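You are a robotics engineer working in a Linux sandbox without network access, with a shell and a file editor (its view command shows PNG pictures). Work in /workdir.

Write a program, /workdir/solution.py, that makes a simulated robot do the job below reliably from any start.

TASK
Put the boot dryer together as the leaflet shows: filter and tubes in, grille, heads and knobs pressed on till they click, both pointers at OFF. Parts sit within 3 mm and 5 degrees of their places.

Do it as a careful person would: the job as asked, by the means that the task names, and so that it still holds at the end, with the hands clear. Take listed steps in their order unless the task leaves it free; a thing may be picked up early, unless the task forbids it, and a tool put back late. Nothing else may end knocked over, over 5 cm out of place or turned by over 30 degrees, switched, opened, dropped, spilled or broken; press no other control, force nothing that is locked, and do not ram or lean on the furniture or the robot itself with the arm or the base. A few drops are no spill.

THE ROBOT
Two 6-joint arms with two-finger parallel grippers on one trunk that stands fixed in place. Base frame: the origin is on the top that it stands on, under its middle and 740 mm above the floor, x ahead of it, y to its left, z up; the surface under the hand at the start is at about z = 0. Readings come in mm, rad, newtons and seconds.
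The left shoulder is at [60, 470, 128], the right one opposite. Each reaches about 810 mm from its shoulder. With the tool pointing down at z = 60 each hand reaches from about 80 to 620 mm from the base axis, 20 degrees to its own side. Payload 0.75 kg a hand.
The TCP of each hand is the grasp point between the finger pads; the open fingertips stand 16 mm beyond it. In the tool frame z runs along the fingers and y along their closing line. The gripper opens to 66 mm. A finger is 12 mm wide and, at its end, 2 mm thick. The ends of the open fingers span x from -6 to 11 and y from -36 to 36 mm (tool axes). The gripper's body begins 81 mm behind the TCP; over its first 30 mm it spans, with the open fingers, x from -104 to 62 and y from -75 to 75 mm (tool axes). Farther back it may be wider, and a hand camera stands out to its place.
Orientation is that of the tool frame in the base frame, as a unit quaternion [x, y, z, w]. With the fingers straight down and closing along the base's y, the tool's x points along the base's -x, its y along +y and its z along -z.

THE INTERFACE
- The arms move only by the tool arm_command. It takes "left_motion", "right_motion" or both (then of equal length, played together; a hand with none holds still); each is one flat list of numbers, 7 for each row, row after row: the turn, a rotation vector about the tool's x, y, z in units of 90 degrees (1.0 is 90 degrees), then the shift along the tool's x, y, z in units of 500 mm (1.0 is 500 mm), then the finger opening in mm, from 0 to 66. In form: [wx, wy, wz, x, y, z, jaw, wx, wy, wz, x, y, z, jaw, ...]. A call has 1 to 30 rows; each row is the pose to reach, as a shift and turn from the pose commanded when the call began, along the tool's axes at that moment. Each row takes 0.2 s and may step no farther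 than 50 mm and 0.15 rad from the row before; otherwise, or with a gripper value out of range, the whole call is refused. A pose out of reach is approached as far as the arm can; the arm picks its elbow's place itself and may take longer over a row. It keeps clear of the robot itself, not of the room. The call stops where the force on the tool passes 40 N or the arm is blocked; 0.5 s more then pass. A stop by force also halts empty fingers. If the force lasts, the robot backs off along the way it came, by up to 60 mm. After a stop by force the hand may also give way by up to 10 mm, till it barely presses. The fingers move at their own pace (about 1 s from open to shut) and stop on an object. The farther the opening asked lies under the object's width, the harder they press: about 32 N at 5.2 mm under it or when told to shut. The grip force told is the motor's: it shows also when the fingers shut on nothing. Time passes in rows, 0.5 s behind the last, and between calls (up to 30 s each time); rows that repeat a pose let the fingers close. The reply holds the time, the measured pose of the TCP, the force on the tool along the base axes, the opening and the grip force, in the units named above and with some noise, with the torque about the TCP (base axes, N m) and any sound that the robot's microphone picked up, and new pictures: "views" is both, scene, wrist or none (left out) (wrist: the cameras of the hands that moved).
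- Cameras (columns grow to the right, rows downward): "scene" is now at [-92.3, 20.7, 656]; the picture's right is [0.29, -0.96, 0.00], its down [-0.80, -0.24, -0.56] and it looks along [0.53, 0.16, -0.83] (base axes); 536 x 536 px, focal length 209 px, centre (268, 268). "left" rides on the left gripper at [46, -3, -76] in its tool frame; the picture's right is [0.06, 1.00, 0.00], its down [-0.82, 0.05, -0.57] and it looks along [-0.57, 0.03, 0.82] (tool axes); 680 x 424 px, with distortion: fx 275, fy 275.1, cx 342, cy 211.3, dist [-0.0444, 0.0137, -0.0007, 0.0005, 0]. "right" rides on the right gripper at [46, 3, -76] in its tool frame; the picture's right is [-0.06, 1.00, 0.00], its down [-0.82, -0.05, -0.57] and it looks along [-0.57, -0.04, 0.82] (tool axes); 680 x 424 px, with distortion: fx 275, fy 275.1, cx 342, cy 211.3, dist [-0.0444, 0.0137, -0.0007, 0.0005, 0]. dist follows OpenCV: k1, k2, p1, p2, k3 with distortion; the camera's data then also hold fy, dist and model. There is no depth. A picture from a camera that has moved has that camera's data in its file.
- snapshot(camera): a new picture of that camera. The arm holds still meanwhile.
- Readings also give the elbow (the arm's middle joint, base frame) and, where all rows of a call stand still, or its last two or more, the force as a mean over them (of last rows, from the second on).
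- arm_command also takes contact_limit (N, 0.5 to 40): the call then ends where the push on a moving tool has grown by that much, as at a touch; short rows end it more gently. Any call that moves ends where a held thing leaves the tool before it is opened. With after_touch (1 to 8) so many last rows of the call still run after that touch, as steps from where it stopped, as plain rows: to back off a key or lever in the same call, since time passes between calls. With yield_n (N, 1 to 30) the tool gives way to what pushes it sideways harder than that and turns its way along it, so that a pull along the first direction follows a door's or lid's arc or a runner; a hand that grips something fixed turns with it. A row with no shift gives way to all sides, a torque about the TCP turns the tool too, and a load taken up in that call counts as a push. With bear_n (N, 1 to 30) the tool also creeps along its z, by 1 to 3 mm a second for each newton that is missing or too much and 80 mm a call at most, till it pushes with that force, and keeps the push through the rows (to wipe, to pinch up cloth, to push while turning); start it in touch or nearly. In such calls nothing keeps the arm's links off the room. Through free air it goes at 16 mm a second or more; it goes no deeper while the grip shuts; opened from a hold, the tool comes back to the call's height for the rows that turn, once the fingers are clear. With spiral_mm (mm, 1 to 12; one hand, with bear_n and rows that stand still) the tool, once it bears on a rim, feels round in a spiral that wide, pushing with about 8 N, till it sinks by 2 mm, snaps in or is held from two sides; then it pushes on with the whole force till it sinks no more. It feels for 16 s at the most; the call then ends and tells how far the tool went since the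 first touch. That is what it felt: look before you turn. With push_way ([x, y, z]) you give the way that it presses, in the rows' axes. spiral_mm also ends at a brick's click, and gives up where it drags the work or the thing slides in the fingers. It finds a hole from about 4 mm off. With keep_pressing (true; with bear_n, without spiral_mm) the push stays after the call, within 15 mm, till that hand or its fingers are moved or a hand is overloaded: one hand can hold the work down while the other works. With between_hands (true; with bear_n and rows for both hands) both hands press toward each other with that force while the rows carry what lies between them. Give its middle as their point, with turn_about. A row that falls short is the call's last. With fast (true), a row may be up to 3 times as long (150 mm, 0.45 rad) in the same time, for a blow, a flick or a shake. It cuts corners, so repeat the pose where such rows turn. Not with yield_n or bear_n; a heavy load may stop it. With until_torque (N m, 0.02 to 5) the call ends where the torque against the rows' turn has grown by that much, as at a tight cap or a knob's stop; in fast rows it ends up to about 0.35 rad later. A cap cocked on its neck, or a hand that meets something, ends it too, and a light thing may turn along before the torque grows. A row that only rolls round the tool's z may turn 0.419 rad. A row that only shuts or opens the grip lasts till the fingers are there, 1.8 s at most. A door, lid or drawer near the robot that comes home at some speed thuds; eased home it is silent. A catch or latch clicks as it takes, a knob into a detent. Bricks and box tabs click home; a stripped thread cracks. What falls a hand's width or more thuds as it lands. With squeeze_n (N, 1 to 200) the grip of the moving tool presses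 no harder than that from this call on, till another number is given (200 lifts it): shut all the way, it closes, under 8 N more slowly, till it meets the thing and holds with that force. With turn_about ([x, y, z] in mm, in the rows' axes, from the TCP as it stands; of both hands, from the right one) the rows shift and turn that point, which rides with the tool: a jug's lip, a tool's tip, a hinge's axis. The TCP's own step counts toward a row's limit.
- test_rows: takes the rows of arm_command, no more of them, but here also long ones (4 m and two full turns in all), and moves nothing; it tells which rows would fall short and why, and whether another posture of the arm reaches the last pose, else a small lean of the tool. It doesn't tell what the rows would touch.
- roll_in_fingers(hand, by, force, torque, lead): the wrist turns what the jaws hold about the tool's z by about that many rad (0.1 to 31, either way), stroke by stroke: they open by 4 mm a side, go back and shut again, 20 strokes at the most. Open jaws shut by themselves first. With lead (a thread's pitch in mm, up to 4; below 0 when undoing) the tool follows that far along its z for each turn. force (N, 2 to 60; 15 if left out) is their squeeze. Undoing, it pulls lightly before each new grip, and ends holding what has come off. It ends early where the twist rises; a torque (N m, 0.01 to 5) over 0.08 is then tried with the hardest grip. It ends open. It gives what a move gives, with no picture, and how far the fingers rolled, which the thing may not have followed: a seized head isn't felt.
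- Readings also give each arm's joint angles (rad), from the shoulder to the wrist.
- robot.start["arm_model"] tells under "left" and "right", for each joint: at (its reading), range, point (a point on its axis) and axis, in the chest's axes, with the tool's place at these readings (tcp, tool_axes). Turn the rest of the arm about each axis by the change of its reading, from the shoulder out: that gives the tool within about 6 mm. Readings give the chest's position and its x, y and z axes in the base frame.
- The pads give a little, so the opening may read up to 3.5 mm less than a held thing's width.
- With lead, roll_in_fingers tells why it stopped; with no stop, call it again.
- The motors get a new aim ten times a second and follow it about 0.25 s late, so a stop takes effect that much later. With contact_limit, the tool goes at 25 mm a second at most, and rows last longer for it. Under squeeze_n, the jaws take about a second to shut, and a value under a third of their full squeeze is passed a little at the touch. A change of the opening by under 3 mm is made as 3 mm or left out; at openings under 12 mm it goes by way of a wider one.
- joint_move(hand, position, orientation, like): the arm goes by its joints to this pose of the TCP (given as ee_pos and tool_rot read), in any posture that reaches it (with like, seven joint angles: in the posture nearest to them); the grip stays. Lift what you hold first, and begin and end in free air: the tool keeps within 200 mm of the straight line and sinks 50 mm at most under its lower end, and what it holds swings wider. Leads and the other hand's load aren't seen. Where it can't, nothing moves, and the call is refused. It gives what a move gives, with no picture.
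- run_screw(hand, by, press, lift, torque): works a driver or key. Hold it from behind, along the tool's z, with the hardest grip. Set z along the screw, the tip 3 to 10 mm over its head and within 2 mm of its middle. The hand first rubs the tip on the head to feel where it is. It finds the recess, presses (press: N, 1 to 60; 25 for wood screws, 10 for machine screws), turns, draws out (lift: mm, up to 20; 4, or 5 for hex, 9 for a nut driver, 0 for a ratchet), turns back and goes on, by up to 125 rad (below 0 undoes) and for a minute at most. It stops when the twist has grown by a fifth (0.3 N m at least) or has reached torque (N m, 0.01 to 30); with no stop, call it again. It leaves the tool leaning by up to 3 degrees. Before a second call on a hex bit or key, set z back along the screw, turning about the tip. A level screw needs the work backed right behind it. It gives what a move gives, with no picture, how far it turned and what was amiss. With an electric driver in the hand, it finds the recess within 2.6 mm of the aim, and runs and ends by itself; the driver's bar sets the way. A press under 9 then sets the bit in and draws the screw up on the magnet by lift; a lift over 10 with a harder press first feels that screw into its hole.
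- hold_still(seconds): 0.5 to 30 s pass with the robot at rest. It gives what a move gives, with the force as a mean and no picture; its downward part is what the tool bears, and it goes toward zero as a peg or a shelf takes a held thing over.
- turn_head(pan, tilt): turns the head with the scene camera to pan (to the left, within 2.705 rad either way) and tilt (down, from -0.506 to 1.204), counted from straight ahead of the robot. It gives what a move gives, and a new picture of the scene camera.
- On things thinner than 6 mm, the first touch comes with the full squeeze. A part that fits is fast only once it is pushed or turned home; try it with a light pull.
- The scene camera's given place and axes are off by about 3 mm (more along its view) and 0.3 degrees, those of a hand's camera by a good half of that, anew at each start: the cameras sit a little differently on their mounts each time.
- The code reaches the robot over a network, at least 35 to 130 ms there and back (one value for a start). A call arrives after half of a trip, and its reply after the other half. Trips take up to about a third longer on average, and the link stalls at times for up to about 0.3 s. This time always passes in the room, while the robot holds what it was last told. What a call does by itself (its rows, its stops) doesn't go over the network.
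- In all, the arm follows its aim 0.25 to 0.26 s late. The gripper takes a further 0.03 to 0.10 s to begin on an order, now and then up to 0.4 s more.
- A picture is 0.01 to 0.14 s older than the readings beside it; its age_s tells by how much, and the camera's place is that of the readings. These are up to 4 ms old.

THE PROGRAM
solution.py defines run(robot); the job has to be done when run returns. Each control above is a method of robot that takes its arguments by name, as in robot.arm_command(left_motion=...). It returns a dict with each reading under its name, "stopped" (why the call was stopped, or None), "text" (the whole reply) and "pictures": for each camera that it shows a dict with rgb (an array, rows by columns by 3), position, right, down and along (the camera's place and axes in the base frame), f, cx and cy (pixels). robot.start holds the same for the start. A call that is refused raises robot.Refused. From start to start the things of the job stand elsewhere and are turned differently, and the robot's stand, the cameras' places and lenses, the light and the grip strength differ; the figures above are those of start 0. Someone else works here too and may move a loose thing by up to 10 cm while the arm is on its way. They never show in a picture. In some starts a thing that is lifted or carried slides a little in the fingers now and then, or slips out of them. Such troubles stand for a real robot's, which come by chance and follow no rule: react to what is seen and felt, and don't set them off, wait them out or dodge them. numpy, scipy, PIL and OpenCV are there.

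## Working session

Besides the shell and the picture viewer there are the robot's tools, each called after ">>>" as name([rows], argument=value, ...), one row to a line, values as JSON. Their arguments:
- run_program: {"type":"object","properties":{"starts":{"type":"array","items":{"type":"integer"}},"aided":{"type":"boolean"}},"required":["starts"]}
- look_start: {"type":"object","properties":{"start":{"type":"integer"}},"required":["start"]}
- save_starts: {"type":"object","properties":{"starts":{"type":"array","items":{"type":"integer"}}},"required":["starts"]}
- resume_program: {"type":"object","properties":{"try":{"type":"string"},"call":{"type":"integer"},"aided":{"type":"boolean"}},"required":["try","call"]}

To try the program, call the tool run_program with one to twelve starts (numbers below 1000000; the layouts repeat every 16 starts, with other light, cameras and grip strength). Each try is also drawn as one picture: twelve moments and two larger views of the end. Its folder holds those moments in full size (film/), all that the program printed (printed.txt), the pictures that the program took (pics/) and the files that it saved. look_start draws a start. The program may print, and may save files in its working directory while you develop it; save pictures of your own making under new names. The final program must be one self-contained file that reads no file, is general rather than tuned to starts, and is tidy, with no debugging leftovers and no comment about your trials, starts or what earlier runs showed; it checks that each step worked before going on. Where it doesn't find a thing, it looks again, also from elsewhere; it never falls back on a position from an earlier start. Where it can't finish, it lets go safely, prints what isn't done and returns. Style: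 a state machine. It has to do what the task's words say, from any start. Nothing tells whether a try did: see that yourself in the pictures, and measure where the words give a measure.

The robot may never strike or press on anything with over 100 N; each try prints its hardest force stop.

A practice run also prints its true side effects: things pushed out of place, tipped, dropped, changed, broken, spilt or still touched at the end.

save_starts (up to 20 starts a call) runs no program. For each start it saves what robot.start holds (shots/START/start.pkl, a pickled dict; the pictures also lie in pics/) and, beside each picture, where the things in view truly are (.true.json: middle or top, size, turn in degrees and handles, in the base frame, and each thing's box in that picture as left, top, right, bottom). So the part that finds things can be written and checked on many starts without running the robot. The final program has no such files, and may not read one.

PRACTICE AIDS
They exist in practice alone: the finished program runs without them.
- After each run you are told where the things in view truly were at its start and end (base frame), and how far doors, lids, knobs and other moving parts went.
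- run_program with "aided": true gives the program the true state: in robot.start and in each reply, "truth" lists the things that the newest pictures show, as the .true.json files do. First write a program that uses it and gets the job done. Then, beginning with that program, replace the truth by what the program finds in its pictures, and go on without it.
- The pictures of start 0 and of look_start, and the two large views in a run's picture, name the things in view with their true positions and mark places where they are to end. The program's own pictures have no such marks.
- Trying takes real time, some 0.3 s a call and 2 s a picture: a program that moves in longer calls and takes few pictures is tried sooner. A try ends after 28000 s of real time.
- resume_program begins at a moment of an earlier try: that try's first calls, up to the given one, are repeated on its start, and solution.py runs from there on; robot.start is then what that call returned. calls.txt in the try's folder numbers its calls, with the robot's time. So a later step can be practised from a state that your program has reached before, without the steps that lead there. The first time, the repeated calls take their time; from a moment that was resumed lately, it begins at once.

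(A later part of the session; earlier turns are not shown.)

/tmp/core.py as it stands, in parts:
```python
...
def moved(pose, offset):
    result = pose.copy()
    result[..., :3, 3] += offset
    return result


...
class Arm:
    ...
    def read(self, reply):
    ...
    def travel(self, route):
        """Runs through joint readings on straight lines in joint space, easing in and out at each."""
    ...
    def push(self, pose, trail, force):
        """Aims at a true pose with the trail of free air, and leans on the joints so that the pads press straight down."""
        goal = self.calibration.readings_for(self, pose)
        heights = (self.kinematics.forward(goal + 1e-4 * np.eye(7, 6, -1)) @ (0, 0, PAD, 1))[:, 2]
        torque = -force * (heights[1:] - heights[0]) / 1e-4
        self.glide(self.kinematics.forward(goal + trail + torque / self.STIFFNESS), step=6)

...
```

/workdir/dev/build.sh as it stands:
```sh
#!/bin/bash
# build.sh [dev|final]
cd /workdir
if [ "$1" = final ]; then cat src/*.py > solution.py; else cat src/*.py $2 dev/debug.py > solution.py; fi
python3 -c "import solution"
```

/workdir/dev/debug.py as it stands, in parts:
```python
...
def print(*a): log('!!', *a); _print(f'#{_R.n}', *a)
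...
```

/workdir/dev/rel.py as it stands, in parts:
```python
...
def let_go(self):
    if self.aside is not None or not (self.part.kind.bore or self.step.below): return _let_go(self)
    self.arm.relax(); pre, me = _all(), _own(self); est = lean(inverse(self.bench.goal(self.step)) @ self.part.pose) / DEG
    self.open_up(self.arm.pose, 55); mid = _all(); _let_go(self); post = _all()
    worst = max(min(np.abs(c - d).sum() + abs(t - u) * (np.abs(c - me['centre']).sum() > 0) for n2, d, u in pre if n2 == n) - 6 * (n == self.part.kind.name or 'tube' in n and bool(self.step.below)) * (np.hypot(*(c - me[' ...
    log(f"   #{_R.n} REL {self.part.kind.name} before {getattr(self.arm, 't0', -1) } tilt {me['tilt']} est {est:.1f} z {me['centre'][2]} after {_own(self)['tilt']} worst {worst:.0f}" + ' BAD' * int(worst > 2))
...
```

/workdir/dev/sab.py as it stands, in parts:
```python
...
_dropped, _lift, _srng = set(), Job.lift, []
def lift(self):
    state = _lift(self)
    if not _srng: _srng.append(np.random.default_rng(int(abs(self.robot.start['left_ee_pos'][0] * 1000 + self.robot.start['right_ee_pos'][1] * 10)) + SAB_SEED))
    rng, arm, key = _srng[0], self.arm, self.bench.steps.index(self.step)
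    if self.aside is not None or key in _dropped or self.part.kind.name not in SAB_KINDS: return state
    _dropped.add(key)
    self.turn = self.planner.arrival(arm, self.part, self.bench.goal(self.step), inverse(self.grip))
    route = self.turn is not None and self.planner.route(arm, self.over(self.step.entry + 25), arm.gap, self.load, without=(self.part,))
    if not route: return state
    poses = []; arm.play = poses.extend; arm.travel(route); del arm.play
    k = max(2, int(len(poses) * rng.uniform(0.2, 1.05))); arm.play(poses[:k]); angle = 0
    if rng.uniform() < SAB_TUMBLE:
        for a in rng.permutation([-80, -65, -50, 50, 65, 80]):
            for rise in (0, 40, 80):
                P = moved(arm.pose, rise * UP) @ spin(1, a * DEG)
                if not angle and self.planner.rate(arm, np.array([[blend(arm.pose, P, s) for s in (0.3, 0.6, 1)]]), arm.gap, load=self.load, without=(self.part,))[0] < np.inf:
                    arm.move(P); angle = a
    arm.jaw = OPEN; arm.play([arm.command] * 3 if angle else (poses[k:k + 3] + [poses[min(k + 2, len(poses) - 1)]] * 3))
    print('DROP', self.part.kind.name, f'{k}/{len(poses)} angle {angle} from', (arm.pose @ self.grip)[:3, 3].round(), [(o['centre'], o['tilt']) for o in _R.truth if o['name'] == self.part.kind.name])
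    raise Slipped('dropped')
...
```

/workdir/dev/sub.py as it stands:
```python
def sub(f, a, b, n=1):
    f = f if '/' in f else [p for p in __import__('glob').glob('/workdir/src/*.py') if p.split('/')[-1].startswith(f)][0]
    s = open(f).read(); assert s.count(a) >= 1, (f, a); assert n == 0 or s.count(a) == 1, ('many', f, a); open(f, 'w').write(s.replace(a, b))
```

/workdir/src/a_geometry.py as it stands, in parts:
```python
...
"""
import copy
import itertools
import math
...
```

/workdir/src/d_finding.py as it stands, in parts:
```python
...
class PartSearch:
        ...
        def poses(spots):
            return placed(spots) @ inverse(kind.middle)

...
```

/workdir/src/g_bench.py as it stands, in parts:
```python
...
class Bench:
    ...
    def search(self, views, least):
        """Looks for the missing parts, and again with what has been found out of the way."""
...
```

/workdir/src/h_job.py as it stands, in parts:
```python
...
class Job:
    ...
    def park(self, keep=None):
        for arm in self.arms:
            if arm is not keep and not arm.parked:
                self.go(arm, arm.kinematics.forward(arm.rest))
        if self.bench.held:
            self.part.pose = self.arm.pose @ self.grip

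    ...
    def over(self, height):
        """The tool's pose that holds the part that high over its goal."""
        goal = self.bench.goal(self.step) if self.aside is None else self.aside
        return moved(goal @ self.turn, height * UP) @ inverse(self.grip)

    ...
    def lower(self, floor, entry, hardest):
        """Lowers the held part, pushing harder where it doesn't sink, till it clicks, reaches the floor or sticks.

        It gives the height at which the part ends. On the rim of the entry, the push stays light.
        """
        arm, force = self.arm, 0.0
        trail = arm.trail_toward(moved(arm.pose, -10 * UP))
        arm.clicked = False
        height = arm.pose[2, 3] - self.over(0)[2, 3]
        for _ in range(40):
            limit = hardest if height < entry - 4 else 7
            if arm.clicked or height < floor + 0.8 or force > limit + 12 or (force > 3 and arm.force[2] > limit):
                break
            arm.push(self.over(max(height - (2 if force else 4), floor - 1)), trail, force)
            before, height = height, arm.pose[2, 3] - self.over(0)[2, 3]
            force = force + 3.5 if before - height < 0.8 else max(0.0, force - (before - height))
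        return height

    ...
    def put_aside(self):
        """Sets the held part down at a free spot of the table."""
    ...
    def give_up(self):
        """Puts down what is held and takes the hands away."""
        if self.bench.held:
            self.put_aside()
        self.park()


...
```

```bash
cd /workdir; cat > dev/headtilt.py <<'E'
import sys, glob, re, numpy as np
rows = []
for f in sorted(g for a in sys.argv[1:] for g in glob.glob(f'/workdir/runs/{a}*/trace.txt')):
    P = []; arm = ''
    for l in open(f):
        if 'APPROACH' in l: arm = l.split()[4][0] + re.search(r'tilt (\S+)', l).group(1)
        if ' PRESS' in l: P = []
        m = re.search(r'push (\S+) h=(\S+) off \[(.*?)\]', l)
        if m: P.append((float(m.group(1)), float(m.group(2)), *map(float, m.group(3).split())))
        m = re.search(r'RESULT (\w+ head).*tilt (\d+)', l)
        if m and P:
            P = np.array(P); o = np.hypot(P[:, 2], P[:, 3]); rows.append((m.group(1), int(m.group(2)), o[-2] if len(o) > 1 else 0, o[-1], arm, P[-1, 0], len(P), ' '.join(f'{v:.0f}' for v in o))); P = []
for r in sorted(rows): print('%s tilt %d off %.1f %.1f %s F%.0f n%d | %s' % r)
E
python3 dev/headtilt.py 027; python3 dev/headtilt.py 018 019 | awk '{print $1,$4}' | sort | uniq -c
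```

```text
boot head tilt 0 off 0.5 0.4 r44 F14 n13 | 0 0 1 1 1 1 0 0 1 1 0 1 0
boot head tilt 0 off 1.6 2.5 l20 F26 n17 | 0 0 0 0 1 1 1 1 1 2 2 1 2 1 1 2 3
boot head tilt 0 off 1.9 1.9 l57 F17 n11 | 1 0 2 2 3 2 2 1 1 2 2
boot head tilt 0 off 2.2 2.6 l20 F25 n14 | 1 0 1 1 2 2 2 2 2 2 2 2 2 3
boot head tilt 0 off 3.6 3.6 l57 F26 n14 | 0 0 1 1 1 1 2 2 3 3 3 4 4 4
boot head tilt 1 off 1.6 1.6 l65 F21 n17 | 0 1 0 0 1 1 1 2 1 2 1 1 1 1 2 2 2
boot head tilt 1 off 2.1 3.3 l50 F23 n11 | 1 1 1 0 1 0 1 1 1 2 3
boot head tilt 1 off 3.1 3.6 l20 F29 n17 | 2 3 2 2 2 2 2 2 3 2 3 3 2 3 3 3 4
boot head tilt 1 off 3.3 4.1 l30 F24 n15 | 0 0 1 1 0 1 1 1 1 2 2 2 3 3 4
boot head tilt 1 off 3.4 4.4 l20 F25 n14 | 0 1 1 1 1 2 3 2 2 2 3 3 3 4
boot head tilt 1 off 3.7 3.5 l37 F23 n15 | 0 0 0 1 1 1 2 3 3 3 3 3 3 4 4
boot head tilt 1 off 4.5 5.0 l30 F25 n14 | 1 1 1 0 1 2 3 3 3 3 4 5 4 5
boot head tilt 2 off 4.0 3.6 l30 F22 n14 | 1 1 1 1 3 3 3 3 4 2 4 3 4 4
boot head tilt 2 off 4.8 4.7 r44 F19 n14 | 1 0 1 0 0 2 2 2 2 2 2 3 5 5
boot head tilt 3 off 1.2 1.9 l10 F25 n16 | 0 0 1 0 0 0 1 2 2 3 3 1 1 1 1 2
boot head tilt 3 off 4.6 6.6 l37 F18 n12 | 1 1 1 2 2 3 3 4 4 4 5 7
glove head tilt 0 off 0.3 0.9 r30 F20 n14 | 1 0 1 1 1 1 0 0 0 0 0 0 0 1
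glove head tilt 0 off 0.6 0.7 l10 F24 n15 | 1 1 1 1 1 0 1 2 1 1 1 1 1 1 1
glove head tilt 0 off 0.7 0.6 r10 F16 n14 | 1 1 1 1 1 1 1 1 1 1 1 1 1 1
glove head tilt 0 off 0.8 0.9 l10 F27 n15 | 1 1 1 1 1 1 1 2 1 1 1 1 1 1 1
glove head tilt 0 off 0.9 0.4 l20 F16 n14 | 1 0 0 0 0 0 0 1 1 1 1 1 1 0
glove head tilt 0 off 0.9 1.3 r10 F27 n17 | 1 1 2 1 1 1 1 1 1 1 1 1 1 1 2 1 1
glove head tilt 0 off 1.0 1.8 r10 F34 n20 | 0 0 0 0 2 3 4 2 3 4 4 3 2 3 1 1 1 1 1 2
glove head tilt 0 off 1.1 0.3 r20 F19 n15 | 0 0 1 1 2 1 1 1 2 2 1 1 1 1 0
glove head tilt 0 off 1.2 1.8 l10 F24 n17 | 1 2 2 2 1 2 1 1 1 1 2 1 1 1 1 1 2
glove head tilt 0 off 1.2 1.3 r30 F24 n15 | 1 0 0 1 0 1 1 1 1 1 1 0 1 1 1
glove head tilt 0 off 1.3 2.5 l10 F27 n15 | 0 0 1 0 1 1 1 1 2 2 2 2 1 1 2
glove head tilt 0 off 2.1 3.7 l20 F23 n17 | 1 1 1 1 1 1 1 0 1 2 2 2 1 2 2 2 4
glove head tilt 0 off 3.3 4.2 r20 F28 n14 | 0 0 0 1 1 2 3 3 2 2 2 3 3 4
glove head tilt 1 off 1.8 2.9 r20 F23 n14 | 2 2 2 1 1 1 2 3 3 1 1 2 2 3
glove head tilt 2 off 1.3 1.3 l10 F25 n16 | 1 1 2 3 2 2 1 1 2 1 1 1 1 1 1 1
glove head tilt 3 off 3.4 1.2 l10 F21 n15 | 1 1 1 1 1 2 1 1 2 2 2 2 1 3 1
     15 boot 0
      8 boot 1
      5 boot 2
     17 glove 0
     11 glove 1
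```

```bash
cd /workdir; cat > /tmp/e.py <<'E'
import sys; sys.path.insert(0, '/workdir/dev')
from sub import sub
sub('h', '''        It gives the height at which the part ends. On the rim of the entry, the push stays light.
        """
        arm, force = self.arm, 0.0
''', '''        It gives the height at which the part ends. On the rim of the entry, the push stays light. A tube leans
        with whatever pushes it, so over one the hand steers against its own drift.
        """
        arm, force, steering = self.arm, 0.0, np.zeros(3)
''')
sub('h', '''            arm.push(self.over(max(height - (2 if force else 4), floor - 1)), trail, force)
''', '''            pose = self.over(max(height - (2 if force else 4), floor - 1))
            arm.push(moved(pose, steering), trail, force)
            if self.step.below:
                steering[:2] = np.clip(steering[:2] + 0.5 * ((pose - arm.pose) @ self.grip)[:2, 3], -7, 7)
''')
sub('h', 'np.linspace(2, min(22, part.kind.grips[0]), 5)', 'np.linspace(2, np.clip(self.fingertips - 6, 2, 22), 5)')
E
python3 /tmp/e.py; sed -i "s/^SAB_SEED, SAB_TUMBLE = .*/SAB_SEED, SAB_TUMBLE = 1, 0.3/" dev/sab.py; python3 - <<'E'
s = open('/workdir/dev/sab.py').read()
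s = s.replace("    _dropped.add(key)\n", "    _dropped.add(key)\n    if rng.uniform() > SAB_SHARE: return state\n") + "SAB_SHARE = 0.3\n"
open('/workdir/dev/sab.py', 'w').write(s)
E
cat dev/sab.py dev/rel.py > /tmp/ext.py; dev/build.sh dev /tmp/ext.py
```

```text
(no output)
```

>>> run_program(starts=[57,58,59,60,61,62,63,72], aided=true)

```text
start 57: the program ran to its end; ended at 341 s after 225 calls; force stops 0; side effects: dry glove tube0 is still touched; picture: runs/028_start57/film.png
truly, at the start (base frame, mm): dryer base middle [427.0, 27.0, 44.0], turned -98.0 degrees; air filter middle [194.0, 76.0, 11.0], turned 176.0 degrees; boot tube middle [364.0, 387.0, 83.0], turned -152.0 degrees; boot tube middle [416.0, 240.0, 83.0], turned -72.0 degrees; glove tube middle [253.0, 294.0, 55.0], turned -70.0 degrees; glove tube middle [348.0, 282.0, 55.0], turned -71.0 degrees; filter grille middle [155.0, -18.0, 14.0], turned -79.0 degrees; heat knob middle [265.0, -21.0, 11.0], turned 128.0 degrees; timer knob middle [205.0, -139.0, 11.0], turned 139.0 degrees; boot head middle [142.0, 148.0, 25.0], turned -170.0 degrees; boot head middle [168.0, 289.0, 25.0], turned 115.0 degrees; glove head middle [70.0, -222.0, 23.0], turned -59.0 degrees; glove head middle [273.0, 70.0, 23.0], turned -12.0 degrees; leaflet middle [662.0, 65.0, 133.0], turned -92.0 degrees
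truly, at the end (base frame, mm): dryer base middle [427.0, 27.0, 44.0], turned -98.0 degrees; boot tube middle [364.0, 387.0, 83.0], turned -152.0 degrees; boot tube middle [416.0, 240.0, 83.0], turned -72.0 degrees; glove tube middle [252.0, 293.0, 101.0], turned -70.0 degrees; glove tube middle [348.0, 282.0, 55.0], turned -71.0 degrees; filter grille middle [391.0, 32.0, 80.0], turned -43.0 degrees; heat knob middle [391.0, 101.0, 77.0], turned -100.0 degrees; timer knob middle [371.0, -33.0, 77.0], turned -98.0 degrees; boot head middle [142.0, 148.0, 25.0], turned -170.0 degrees; boot head middle [168.0, 289.0, 25.0], turned 115.0 degrees; glove head middle [70.0, -222.0, 23.0], turned -59.0 degrees; glove head middle [273.0, 70.0, 23.0], turned -12.0 degrees
#225 lift: the left arm is held up
#225 recover: the left arm is held up
#225 recover: the left arm is held up
#225 recover: the left arm is held up
#225 recover: the left arm is held up
#225 recover: the left arm is held up
#225 recover: the left arm is held up
#225 recover: the left arm is held up
#225 give_up: the left arm is held up
#225 Not done: glove tube, glove tube, boot tube, boot tube, glove head, glove head, boot head, boot head
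calls 225 cpu 25

start 58: the program ran to its end; ended at 188 s after 117 calls; force stops 0; side effects: dry heat is still touched; picture: runs/028_start58/film.png
truly, at the start (base frame, mm): dryer base middle [361.0, 88.0, 44.0], turned -91.0 degrees; air filter middle [44.0, 193.0, 11.0], turned 8.0 degrees; boot tube middle [287.0, 490.0, 83.0], turned 126.0 degrees; boot tube middle [431.0, 310.0, 83.0], turned 124.0 degrees; glove tube middle [333.0, 415.0, 55.0], turned -91.0 degrees; glove tube middle [206.0, 264.0, 55.0], turned -89.0 degrees; filter grille middle [195.0, 85.0, 14.0], turned -93.0 degrees; heat knob middle [185.0, -43.0, 11.0], turned -52.0 degrees; timer knob middle [277.0, -158.0, 11.0], turned -28.0 degrees; boot head middle [107.0, 108.0, 25.0], turned -142.0 degrees; boot head middle [214.0, 357.0, 25.0], turned 176.0 degrees; glove head middle [245.0, -269.0, 23.0], turned -48.0 degrees; glove head middle [117.0, -21.0, 23.0], turned -156.0 degrees; leaflet middle [587.0, 140.0, 133.0], turned -92.0 degrees
truly, at the end (base frame, mm): dryer base middle [361.0, 88.0, 44.0], turned -91.0 degrees; boot tube middle [431.0, 310.0, 83.0], turned 124.0 degrees; glove tube middle [333.0, 415.0, 55.0], turned -91.0 degrees; glove tube middle [206.0, 264.0, 55.0], turned -89.0 degrees; filter grille middle [325.0, 89.0, 80.0], turned -88.0 degrees; heat knob middle [185.0, -41.0, 48.0], turned -52.0 degrees; timer knob middle [277.0, -158.0, 11.0], turned -28.0 degrees; boot head middle [107.0, 108.0, 25.0], turned -142.0 degrees; boot head middle [214.0, 357.0, 25.0], turned 176.0 degrees; glove head middle [245.0, -269.0, 23.0], turned -48.0 degrees; glove head middle [117.0, -21.0, 23.0], turned -156.0 degrees; leaflet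 middle [587.0, 140.0, 133.0], turned -92.0 degrees
#117 lift: the left arm is held up
#117 recover: the left arm is held up
#117 recover: the left arm is held up
#117 recover: the left arm is held up
#117 recover: the left arm is held up
#117 recover: the left arm is held up
#117 recover: the left arm is held up
#117 recover: the left arm is held up
#117 give_up: the left arm is held up
#117 Not done: heat knob, timer knob, glove tube, glove tube, boot tube, boot tube, glove head, glove head, boot head, boot head
calls 117 cpu 18

start 59: the program ran to its end; ended at 450 s after 319 calls; force stops 0; side effects: dry boot tube0 is still touched; picture: runs/028_start59/film.png
truly, at the start (base frame, mm): dryer base middle [435.0, 41.0, 44.0], turned -100.0 degrees; air filter middle [257.0, 196.0, 11.0], turned -16.0 degrees; boot tube middle [486.0, 402.0, 83.0], turned -114.0 degrees; boot tube middle [397.0, 272.0, 83.0], turned -14.0 degrees; glove tube middle [332.0, 343.0, 55.0], turned -9.0 degrees; glove tube middle [268.0, 310.0, 55.0], turned -44.0 degrees; filter grille middle [264.0, 108.0, 14.0], turned -76.0 degrees; heat knob middle [272.0, -133.0, 11.0], turned -27.0 degrees; timer knob middle [171.0, -140.0, 11.0], turned 95.0 degrees; boot head middle [164.0, 160.0, 25.0], turned -172.0 degrees; boot head middle [88.0, 272.0, 25.0], turned -77.0 degrees; glove head middle [127.0, -63.0, 23.0], turned -115.0 degrees; glove head middle [197.0, -31.0, 23.0], turned -84.0 degrees; leaflet middle [669.0, 61.0, 133.0], turned -89.0 degrees
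truly, at the end (base frame, mm): dryer base middle [435.0, 41.0, 44.0], turned -100.0 degrees; boot tube middle [485.0, 401.0, 124.0], turned -114.0 degrees; boot tube middle [397.0, 272.0, 83.0], turned -14.0 degrees; glove tube middle [418.0, -82.0, 121.0], turned 49.0 degrees; glove tube middle [461.0, 163.0, 121.0], turned -59.0 degrees; filter grille middle [399.0, 47.0, 80.0], turned -67.0 degrees; heat knob middle [401.0, 116.0, 77.0], turned -100.0 degrees; timer knob middle [378.0, -18.0, 77.0], turned -100.0 degrees; boot head middle [164.0, 160.0, 25.0], turned -172.0 degrees; boot head middle [88.0, 272.0, 25.0], turned -77.0 degrees; glove head middle [127.0, -63.0, 23.0], turned -115.0 degrees; glove head middle [197.0, -31.0, 23.0], turned -84.0 degrees; leaflet middle [669.0, 61.0, 133.0], turned -89.0 degrees
#319 lift: the left arm is held up
#319 recover: the left arm is held up
#319 recover: the left arm is held up
#319 recover: the left arm is held up
#319 recover: the left arm is held up
#319 recover: the left arm is held up
#319 recover: the left arm is held up
#319 recover: the left arm is held up
#319 give_up: the left arm is held up
#319 Not done: boot tube, boot tube, glove head, glove head, boot head, boot head
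calls 319 cpu 38

start 60: the program ran to its end; ended at 294 s after 203 calls; force stops 0; side effects: dry glove tube0 is still touched; picture: runs/028_start60/film.png
truly, at the start (base frame, mm): dryer base middle [403.0, 96.0, 44.0], turned -95.0 degrees; air filter middle [240.0, 314.0, 11.0], turned -125.0 degrees; boot tube middle [353.0, 488.0, 83.0], turned 89.0 degrees; boot tube middle [363.0, 372.0, 83.0], turned 179.0 degrees; glove tube middle [249.0, 434.0, 55.0], turned 59.0 degrees; glove tube middle [395.0, 303.0, 55.0], turned -60.0 degrees; filter grille middle [221.0, 23.0, 14.0], turned -174.0 degrees; heat knob middle [254.0, -57.0, 11.0], turned -79.0 degrees; timer knob middle [201.0, -166.0, 11.0], turned -8.0 degrees; boot head middle [159.0, 192.0, 25.0], turned -106.0 degrees; boot head middle [165.0, 367.0, 25.0], turned 157.0 degrees; glove head middle [291.0, -165.0, 23.0], turned -143.0 degrees; glove head middle [118.0, -1.0, 23.0], turned 138.0 degrees
truly, at the end (base frame, mm): dryer base middle [403.0, 96.0, 44.0], turned -95.0 degrees; boot tube middle [353.0, 488.0, 83.0], turned 89.0 degrees; boot tube middle [363.0, 372.0, 83.0], turned 179.0 degrees; glove tube middle [249.0, 434.0, 100.0], turned 60.0 degrees; glove tube middle [395.0, 303.0, 55.0], turned -60.0 degrees; filter grille middle [367.0, 99.0, 80.0], turned -149.0 degrees; heat knob middle [363.0, 168.0, 77.0], turned -94.0 degrees; timer knob middle [351.0, 32.0, 77.0], turned -95.0 degrees; boot head middle [159.0, 192.0, 25.0], turned -106.0 degrees; boot head middle [165.0, 367.0, 25.0], turned 157.0 degrees; glove head middle [291.0, -165.0, 23.0], turned -143.0 degrees; glove head middle [118.0, -1.0, 23.0], turned 138.0 degrees
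#203 lift: the left arm is held up
#203 recover: the left arm is held up
#203 recover: the left arm is held up
#203 recover: the left arm is held up
#203 recover: the left arm is held up
#203 recover: the left arm is held up
#203 recover: the left arm is held up
#203 recover: the left arm is held up
#203 give_up: the left arm is held up
#203 Not done: glove tube, glove tube, boot tube, boot tube, glove head, glove head, boot head, boot head
calls 203 cpu 24

start 61: the program ran to its end; ended at 527 s after 329 calls; force stops 0; side effects: dry glove tube1 is still touched; picture: runs/028_start61/film.png
truly, at the start (base frame, mm): dryer base middle [431.0, 14.0, 44.0], turned -89.0 degrees; air filter middle [199.0, 273.0, 11.0], turned -50.0 degrees; boot tube middle [429.0, 462.0, 83.0], turned -173.0 degrees; boot tube middle [422.0, 335.0, 83.0], turned -27.0 degrees; glove tube middle [291.0, 298.0, 55.0], turned -25.0 degrees; glove tube middle [455.0, 231.0, 55.0], turned -130.0 degrees; filter grille middle [181.0, 90.0, 14.0], turned -15.0 degrees; heat knob middle [216.0, -137.0, 11.0], turned 64.0 degrees; timer knob middle [285.0, -102.0, 11.0], turned -114.0 degrees; boot head middle [283.0, 102.0, 25.0], turned 77.0 degrees; boot head middle [221.0, 374.0, 25.0], turned -83.0 degrees; glove head middle [227.0, -246.0, 23.0], turned -126.0 degrees; glove head middle [285.0, -19.0, 23.0], turned -126.0 degrees; leaflet middle [664.0, -4.0, 133.0], turned -90.0 degrees
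truly, at the end (base frame, mm): dryer base middle [431.0, 14.0, 44.0], turned -89.0 degrees; boot tube middle [429.0, 462.0, 83.0], turned -173.0 degrees; boot tube middle [422.0, 335.0, 83.0], turned -27.0 degrees; glove tube middle [434.0, 139.0, 121.0], turned -29.0 degrees; glove tube middle [454.0, 231.0, 96.0], turned -131.0 degrees; filter grille middle [395.0, 14.0, 80.0], turned -7.0 degrees; heat knob middle [384.0, 81.0, 77.0], turned -89.0 degrees; timer knob middle [387.0, -55.0, 77.0], turned -89.0 degrees; boot head middle [283.0, 102.0, 25.0], turned 77.0 degrees; boot head middle [221.0, 374.0, 25.0], turned -83.0 degrees; glove head middle [227.0, -246.0, 23.0], turned -126.0 degrees; glove head middle [285.0, -19.0, 23.0], turned -126.0 degrees; leaflet middle [664.0, -4.0, 133.0], turned -90.0 degrees
#72 approach: the filter grille isn't where it was
#329 lift: the left arm is held up
#329 recover: the left arm is held up
#329 recover: the left arm is held up
#329 recover: the left arm is held up
#329 recover: the left arm is held up
#329 recover: the left arm is held up
#329 recover: the left arm is held up
#329 recover: the left arm is held up
#329 give_up: the left arm is held up
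#329 Not done: glove tube, boot tube, boot tube, glove head, glove head, boot head, boot head
calls 329 cpu 44

start 62: the program ran to its end; ended at 355 s after 252 calls; force stops 0; side effects: dry glove tube0 is still touched; picture: runs/028_start62/film.png
truly, at the start (base frame, mm): dryer base middle [400.0, 113.0, 44.0], turned -91.0 degrees; air filter middle [146.0, 269.0, 11.0], turned -97.0 degrees; boot tube middle [339.0, 413.0, 83.0], turned 56.0 degrees; boot tube middle [449.0, 338.0, 83.0], turned 1.0 degrees; glove tube middle [271.0, 383.0, 55.0], turned 73.0 degrees; glove tube middle [227.0, 198.0, 55.0], turned 58.0 degrees; filter grille middle [256.0, 80.0, 14.0], turned 88.0 degrees; heat knob middle [98.0, -40.0, 11.0], turned 77.0 degrees; timer knob middle [165.0, -117.0, 11.0], turned -167.0 degrees; boot head middle [78.0, 184.0, 25.0], turned -8.0 degrees; boot head middle [35.0, 273.0, 25.0], turned -93.0 degrees; glove head middle [214.0, -53.0, 23.0], turned 14.0 degrees; glove head middle [124.0, 84.0, 23.0], turned -157.0 degrees
truly, at the end (base frame, mm): dryer base middle [400.0, 113.0, 44.0], turned -91.0 degrees; boot tube middle [339.0, 413.0, 83.0], turned 56.0 degrees; boot tube middle [449.0, 338.0, 83.0], turned 1.0 degrees; glove tube middle [273.0, 383.0, 99.0], turned 73.0 degrees; glove tube middle [408.0, 237.0, 121.0], turned 92.0 degrees; filter grille middle [364.0, 114.0, 80.0], turned 46.0 degrees; heat knob middle [355.0, 182.0, 77.0], turned -92.0 degrees; timer knob middle [353.0, 46.0, 77.0], turned -91.0 degrees; boot head middle [78.0, 184.0, 25.0], turned -8.0 degrees; boot head middle [35.0, 273.0, 25.0], turned -93.0 degrees; glove head middle [214.0, -53.0, 23.0], turned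 14.0 degrees; glove head middle [124.0, 84.0, 23.0], turned -157.0 degrees
#252 lift: the left arm is held up
#252 recover: the left arm is held up
#252 recover: the left arm is held up
#252 recover: the left arm is held up
#252 recover: the left arm is held up
#252 recover: the left arm is held up
#252 recover: the left arm is held up
#252 recover: the left arm is held up
#252 give_up: the left arm is held up
#252 Not done: glove tube, boot tube, boot tube, glove head, glove head, boot head, boot head
calls 252 cpu 29

start 63: the program ran to its end; ended at 198 s after 122 calls; force stops 0; side effects: dry heat is still touched; picture: runs/028_start63/film.png
truly, at the start (base frame, mm): dryer base middle [412.0, 18.0, 44.0], turned -90.0 degrees; air filter middle [317.0, 239.0, 11.0], turned -54.0 degrees; boot tube middle [469.0, 414.0, 83.0], turned -72.0 degrees; boot tube middle [470.0, 285.0, 83.0], turned 84.0 degrees; glove tube middle [310.0, 327.0, 55.0], turned 49.0 degrees; glove tube middle [408.0, 250.0, 55.0], turned -84.0 degrees; filter grille middle [261.0, 33.0, 14.0], turned -78.0 degrees; heat knob middle [122.0, 28.0, 11.0], turned 43.0 degrees; timer knob middle [187.0, -72.0, 11.0], turned 17.0 degrees; boot head middle [201.0, 144.0, 25.0], turned -74.0 degrees; boot head middle [73.0, 276.0, 25.0], turned -114.0 degrees; glove head middle [79.0, -169.0, 23.0], turned 164.0 degrees; glove head middle [263.0, -63.0, 23.0], turned -139.0 degrees; leaflet middle [652.0, 142.0, 133.0], turned -87.0 degrees
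truly, at the end (base frame, mm): dryer base middle [412.0, 18.0, 44.0], turned -90.0 degrees; boot tube middle [469.0, 414.0, 83.0], turned -72.0 degrees; boot tube middle [470.0, 285.0, 83.0], turned 84.0 degrees; glove tube middle [310.0, 327.0, 55.0], turned 49.0 degrees; glove tube middle [408.0, 250.0, 55.0], turned -84.0 degrees; filter grille middle [376.0, 18.0, 80.0], turned -86.0 degrees; heat knob middle [124.0, 28.0, 51.0], turned 43.0 degrees; timer knob middle [187.0, -72.0, 11.0], turned 17.0 degrees; boot head middle [201.0, 144.0, 25.0], turned -74.0 degrees; boot head middle [73.0, 276.0, 25.0], turned -114.0 degrees; glove head middle [79.0, -169.0, 23.0], turned 164.0 degrees; glove head middle [263.0, -63.0, 23.0], turned -139.0 degrees
#121 lift: the left arm is held up
#121 recover: the left arm is held up
#121 recover: the left arm is held up
#121 recover: the left arm is held up
#121 recover: the left arm is held up
#121 recover: the left arm is held up
#121 recover: the left arm is held up
#121 recover: the left arm is held up
#122 give_up: the left arm is held up
#122 Not done: heat knob, timer knob, glove tube, glove tube, boot tube, boot tube, glove head, glove head, boot head, boot head
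calls 122 cpu 19

start 72: the program ran to its end; ended at 186 s after 124 calls; force stops 0; side effects: dry heat is still touched; picture: runs/028_start72/film.png
truly, at the start (base frame, mm): dryer base middle [372.0, 100.0, 44.0], turned -82.0 degrees; air filter middle [63.0, 226.0, 11.0], turned -128.0 degrees; boot tube middle [258.0, 341.0, 20.0], turned -145.0 degrees; boot tube middle [433.0, 339.0, 83.0], turned 18.0 degrees; glove tube middle [324.0, 438.0, 16.0], turned -67.0 degrees; glove tube middle [364.0, 355.0, 55.0], turned -80.0 degrees; filter grille middle [81.0, 70.0, 14.0], turned -91.0 degrees; heat knob middle [121.0, -49.0, 11.0], turned -71.0 degrees; timer knob middle [215.0, -61.0, 11.0], turned 21.0 degrees; boot head middle [212.0, 236.0, 25.0], turned -80.0 degrees; boot head middle [215.0, 316.0, 25.0], turned -2.0 degrees; glove head middle [215.0, -221.0, 23.0], turned -143.0 degrees; glove head middle [201.0, 136.0, 23.0], turned 172.0 degrees
truly, at the end (base frame, mm): dryer base middle [372.0, 100.0, 44.0], turned -82.0 degrees; boot tube middle [258.0, 341.0, 20.0], turned -145.0 degrees; boot tube middle [433.0, 339.0, 83.0], turned 18.0 degrees; glove tube middle [364.0, 355.0, 55.0], turned -80.0 degrees; filter grille middle [337.0, 95.0, 80.0], turned -53.0 degrees; heat knob middle [122.0, -46.0, 49.0], turned -71.0 degrees; timer knob middle [215.0, -61.0, 11.0], turned 21.0 degrees; boot head middle [212.0, 236.0, 25.0], turned -80.0 degrees; boot head middle [215.0, 316.0, 25.0], turned -2.0 degrees; glove head middle [215.0, -221.0, 23.0], turned -143.0 degrees; glove head middle [201.0, 136.0, 23.0], turned 172.0 degrees
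#124 lift: the left arm is held up
#124 recover: the left arm is held up
#124 recover: the left arm is held up
#124 recover: the left arm is held up
#124 recover: the left arm is held up
#124 recover: the left arm is held up
#124 recover: the left arm is held up
#124 recover: the left arm is held up
#124 give_up: the left arm is held up
#124 Not done: heat knob, timer knob, glove tube, glove tube, boot tube, boot tube, glove head, glove head, boot head, boot head
calls 124 cpu 19
```

```bash
cd /workdir; cat > /tmp/e.py <<'E'
import sys; sys.path.insert(0, '/workdir/dev')
from sub import sub
sub('h', '''        """Puts down what is held and takes the hands away."""
        if self.bench.held:
            self.put_aside()
        self.park()
''', '''        """Puts down what is held, at a free spot or else right below the hand, and takes the hands away."""
        if self.bench.held:
            with contextlib.suppress(Hindered, self.robot.Refused):
                self.put_aside()
        if self.bench.held:
            self.aside, self.turn = self.arm.pose @ self.grip, np.eye(4)
            self.aside[2, 3] = 0
            with contextlib.suppress(Hindered, self.robot.Refused):
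                self.lower(-3.5, np.inf, 5)
            self.let_go()
        self.park()
''')
sub('h', 'for _ in range(40):\n            limit', 'for _ in range(36 + int(height / 2)):\n            limit')
sub('a', 'import copy\n', 'import contextlib\nimport copy\n')
sub('/workdir/dev/sab.py', 'arm.play = poses.extend; arm.travel(route); del arm.play', 'arm.play = poses.extend; arm.check_arrival = len; arm.travel(route); del arm.play, arm.check_arrival')
E
python3 /tmp/e.py; python3 dev/headtilt.py 028 | wc -l; cat dev/sab.py dev/rel.py > /tmp/ext.py; dev/build.sh dev /tmp/ext.py
```

```text
0
```

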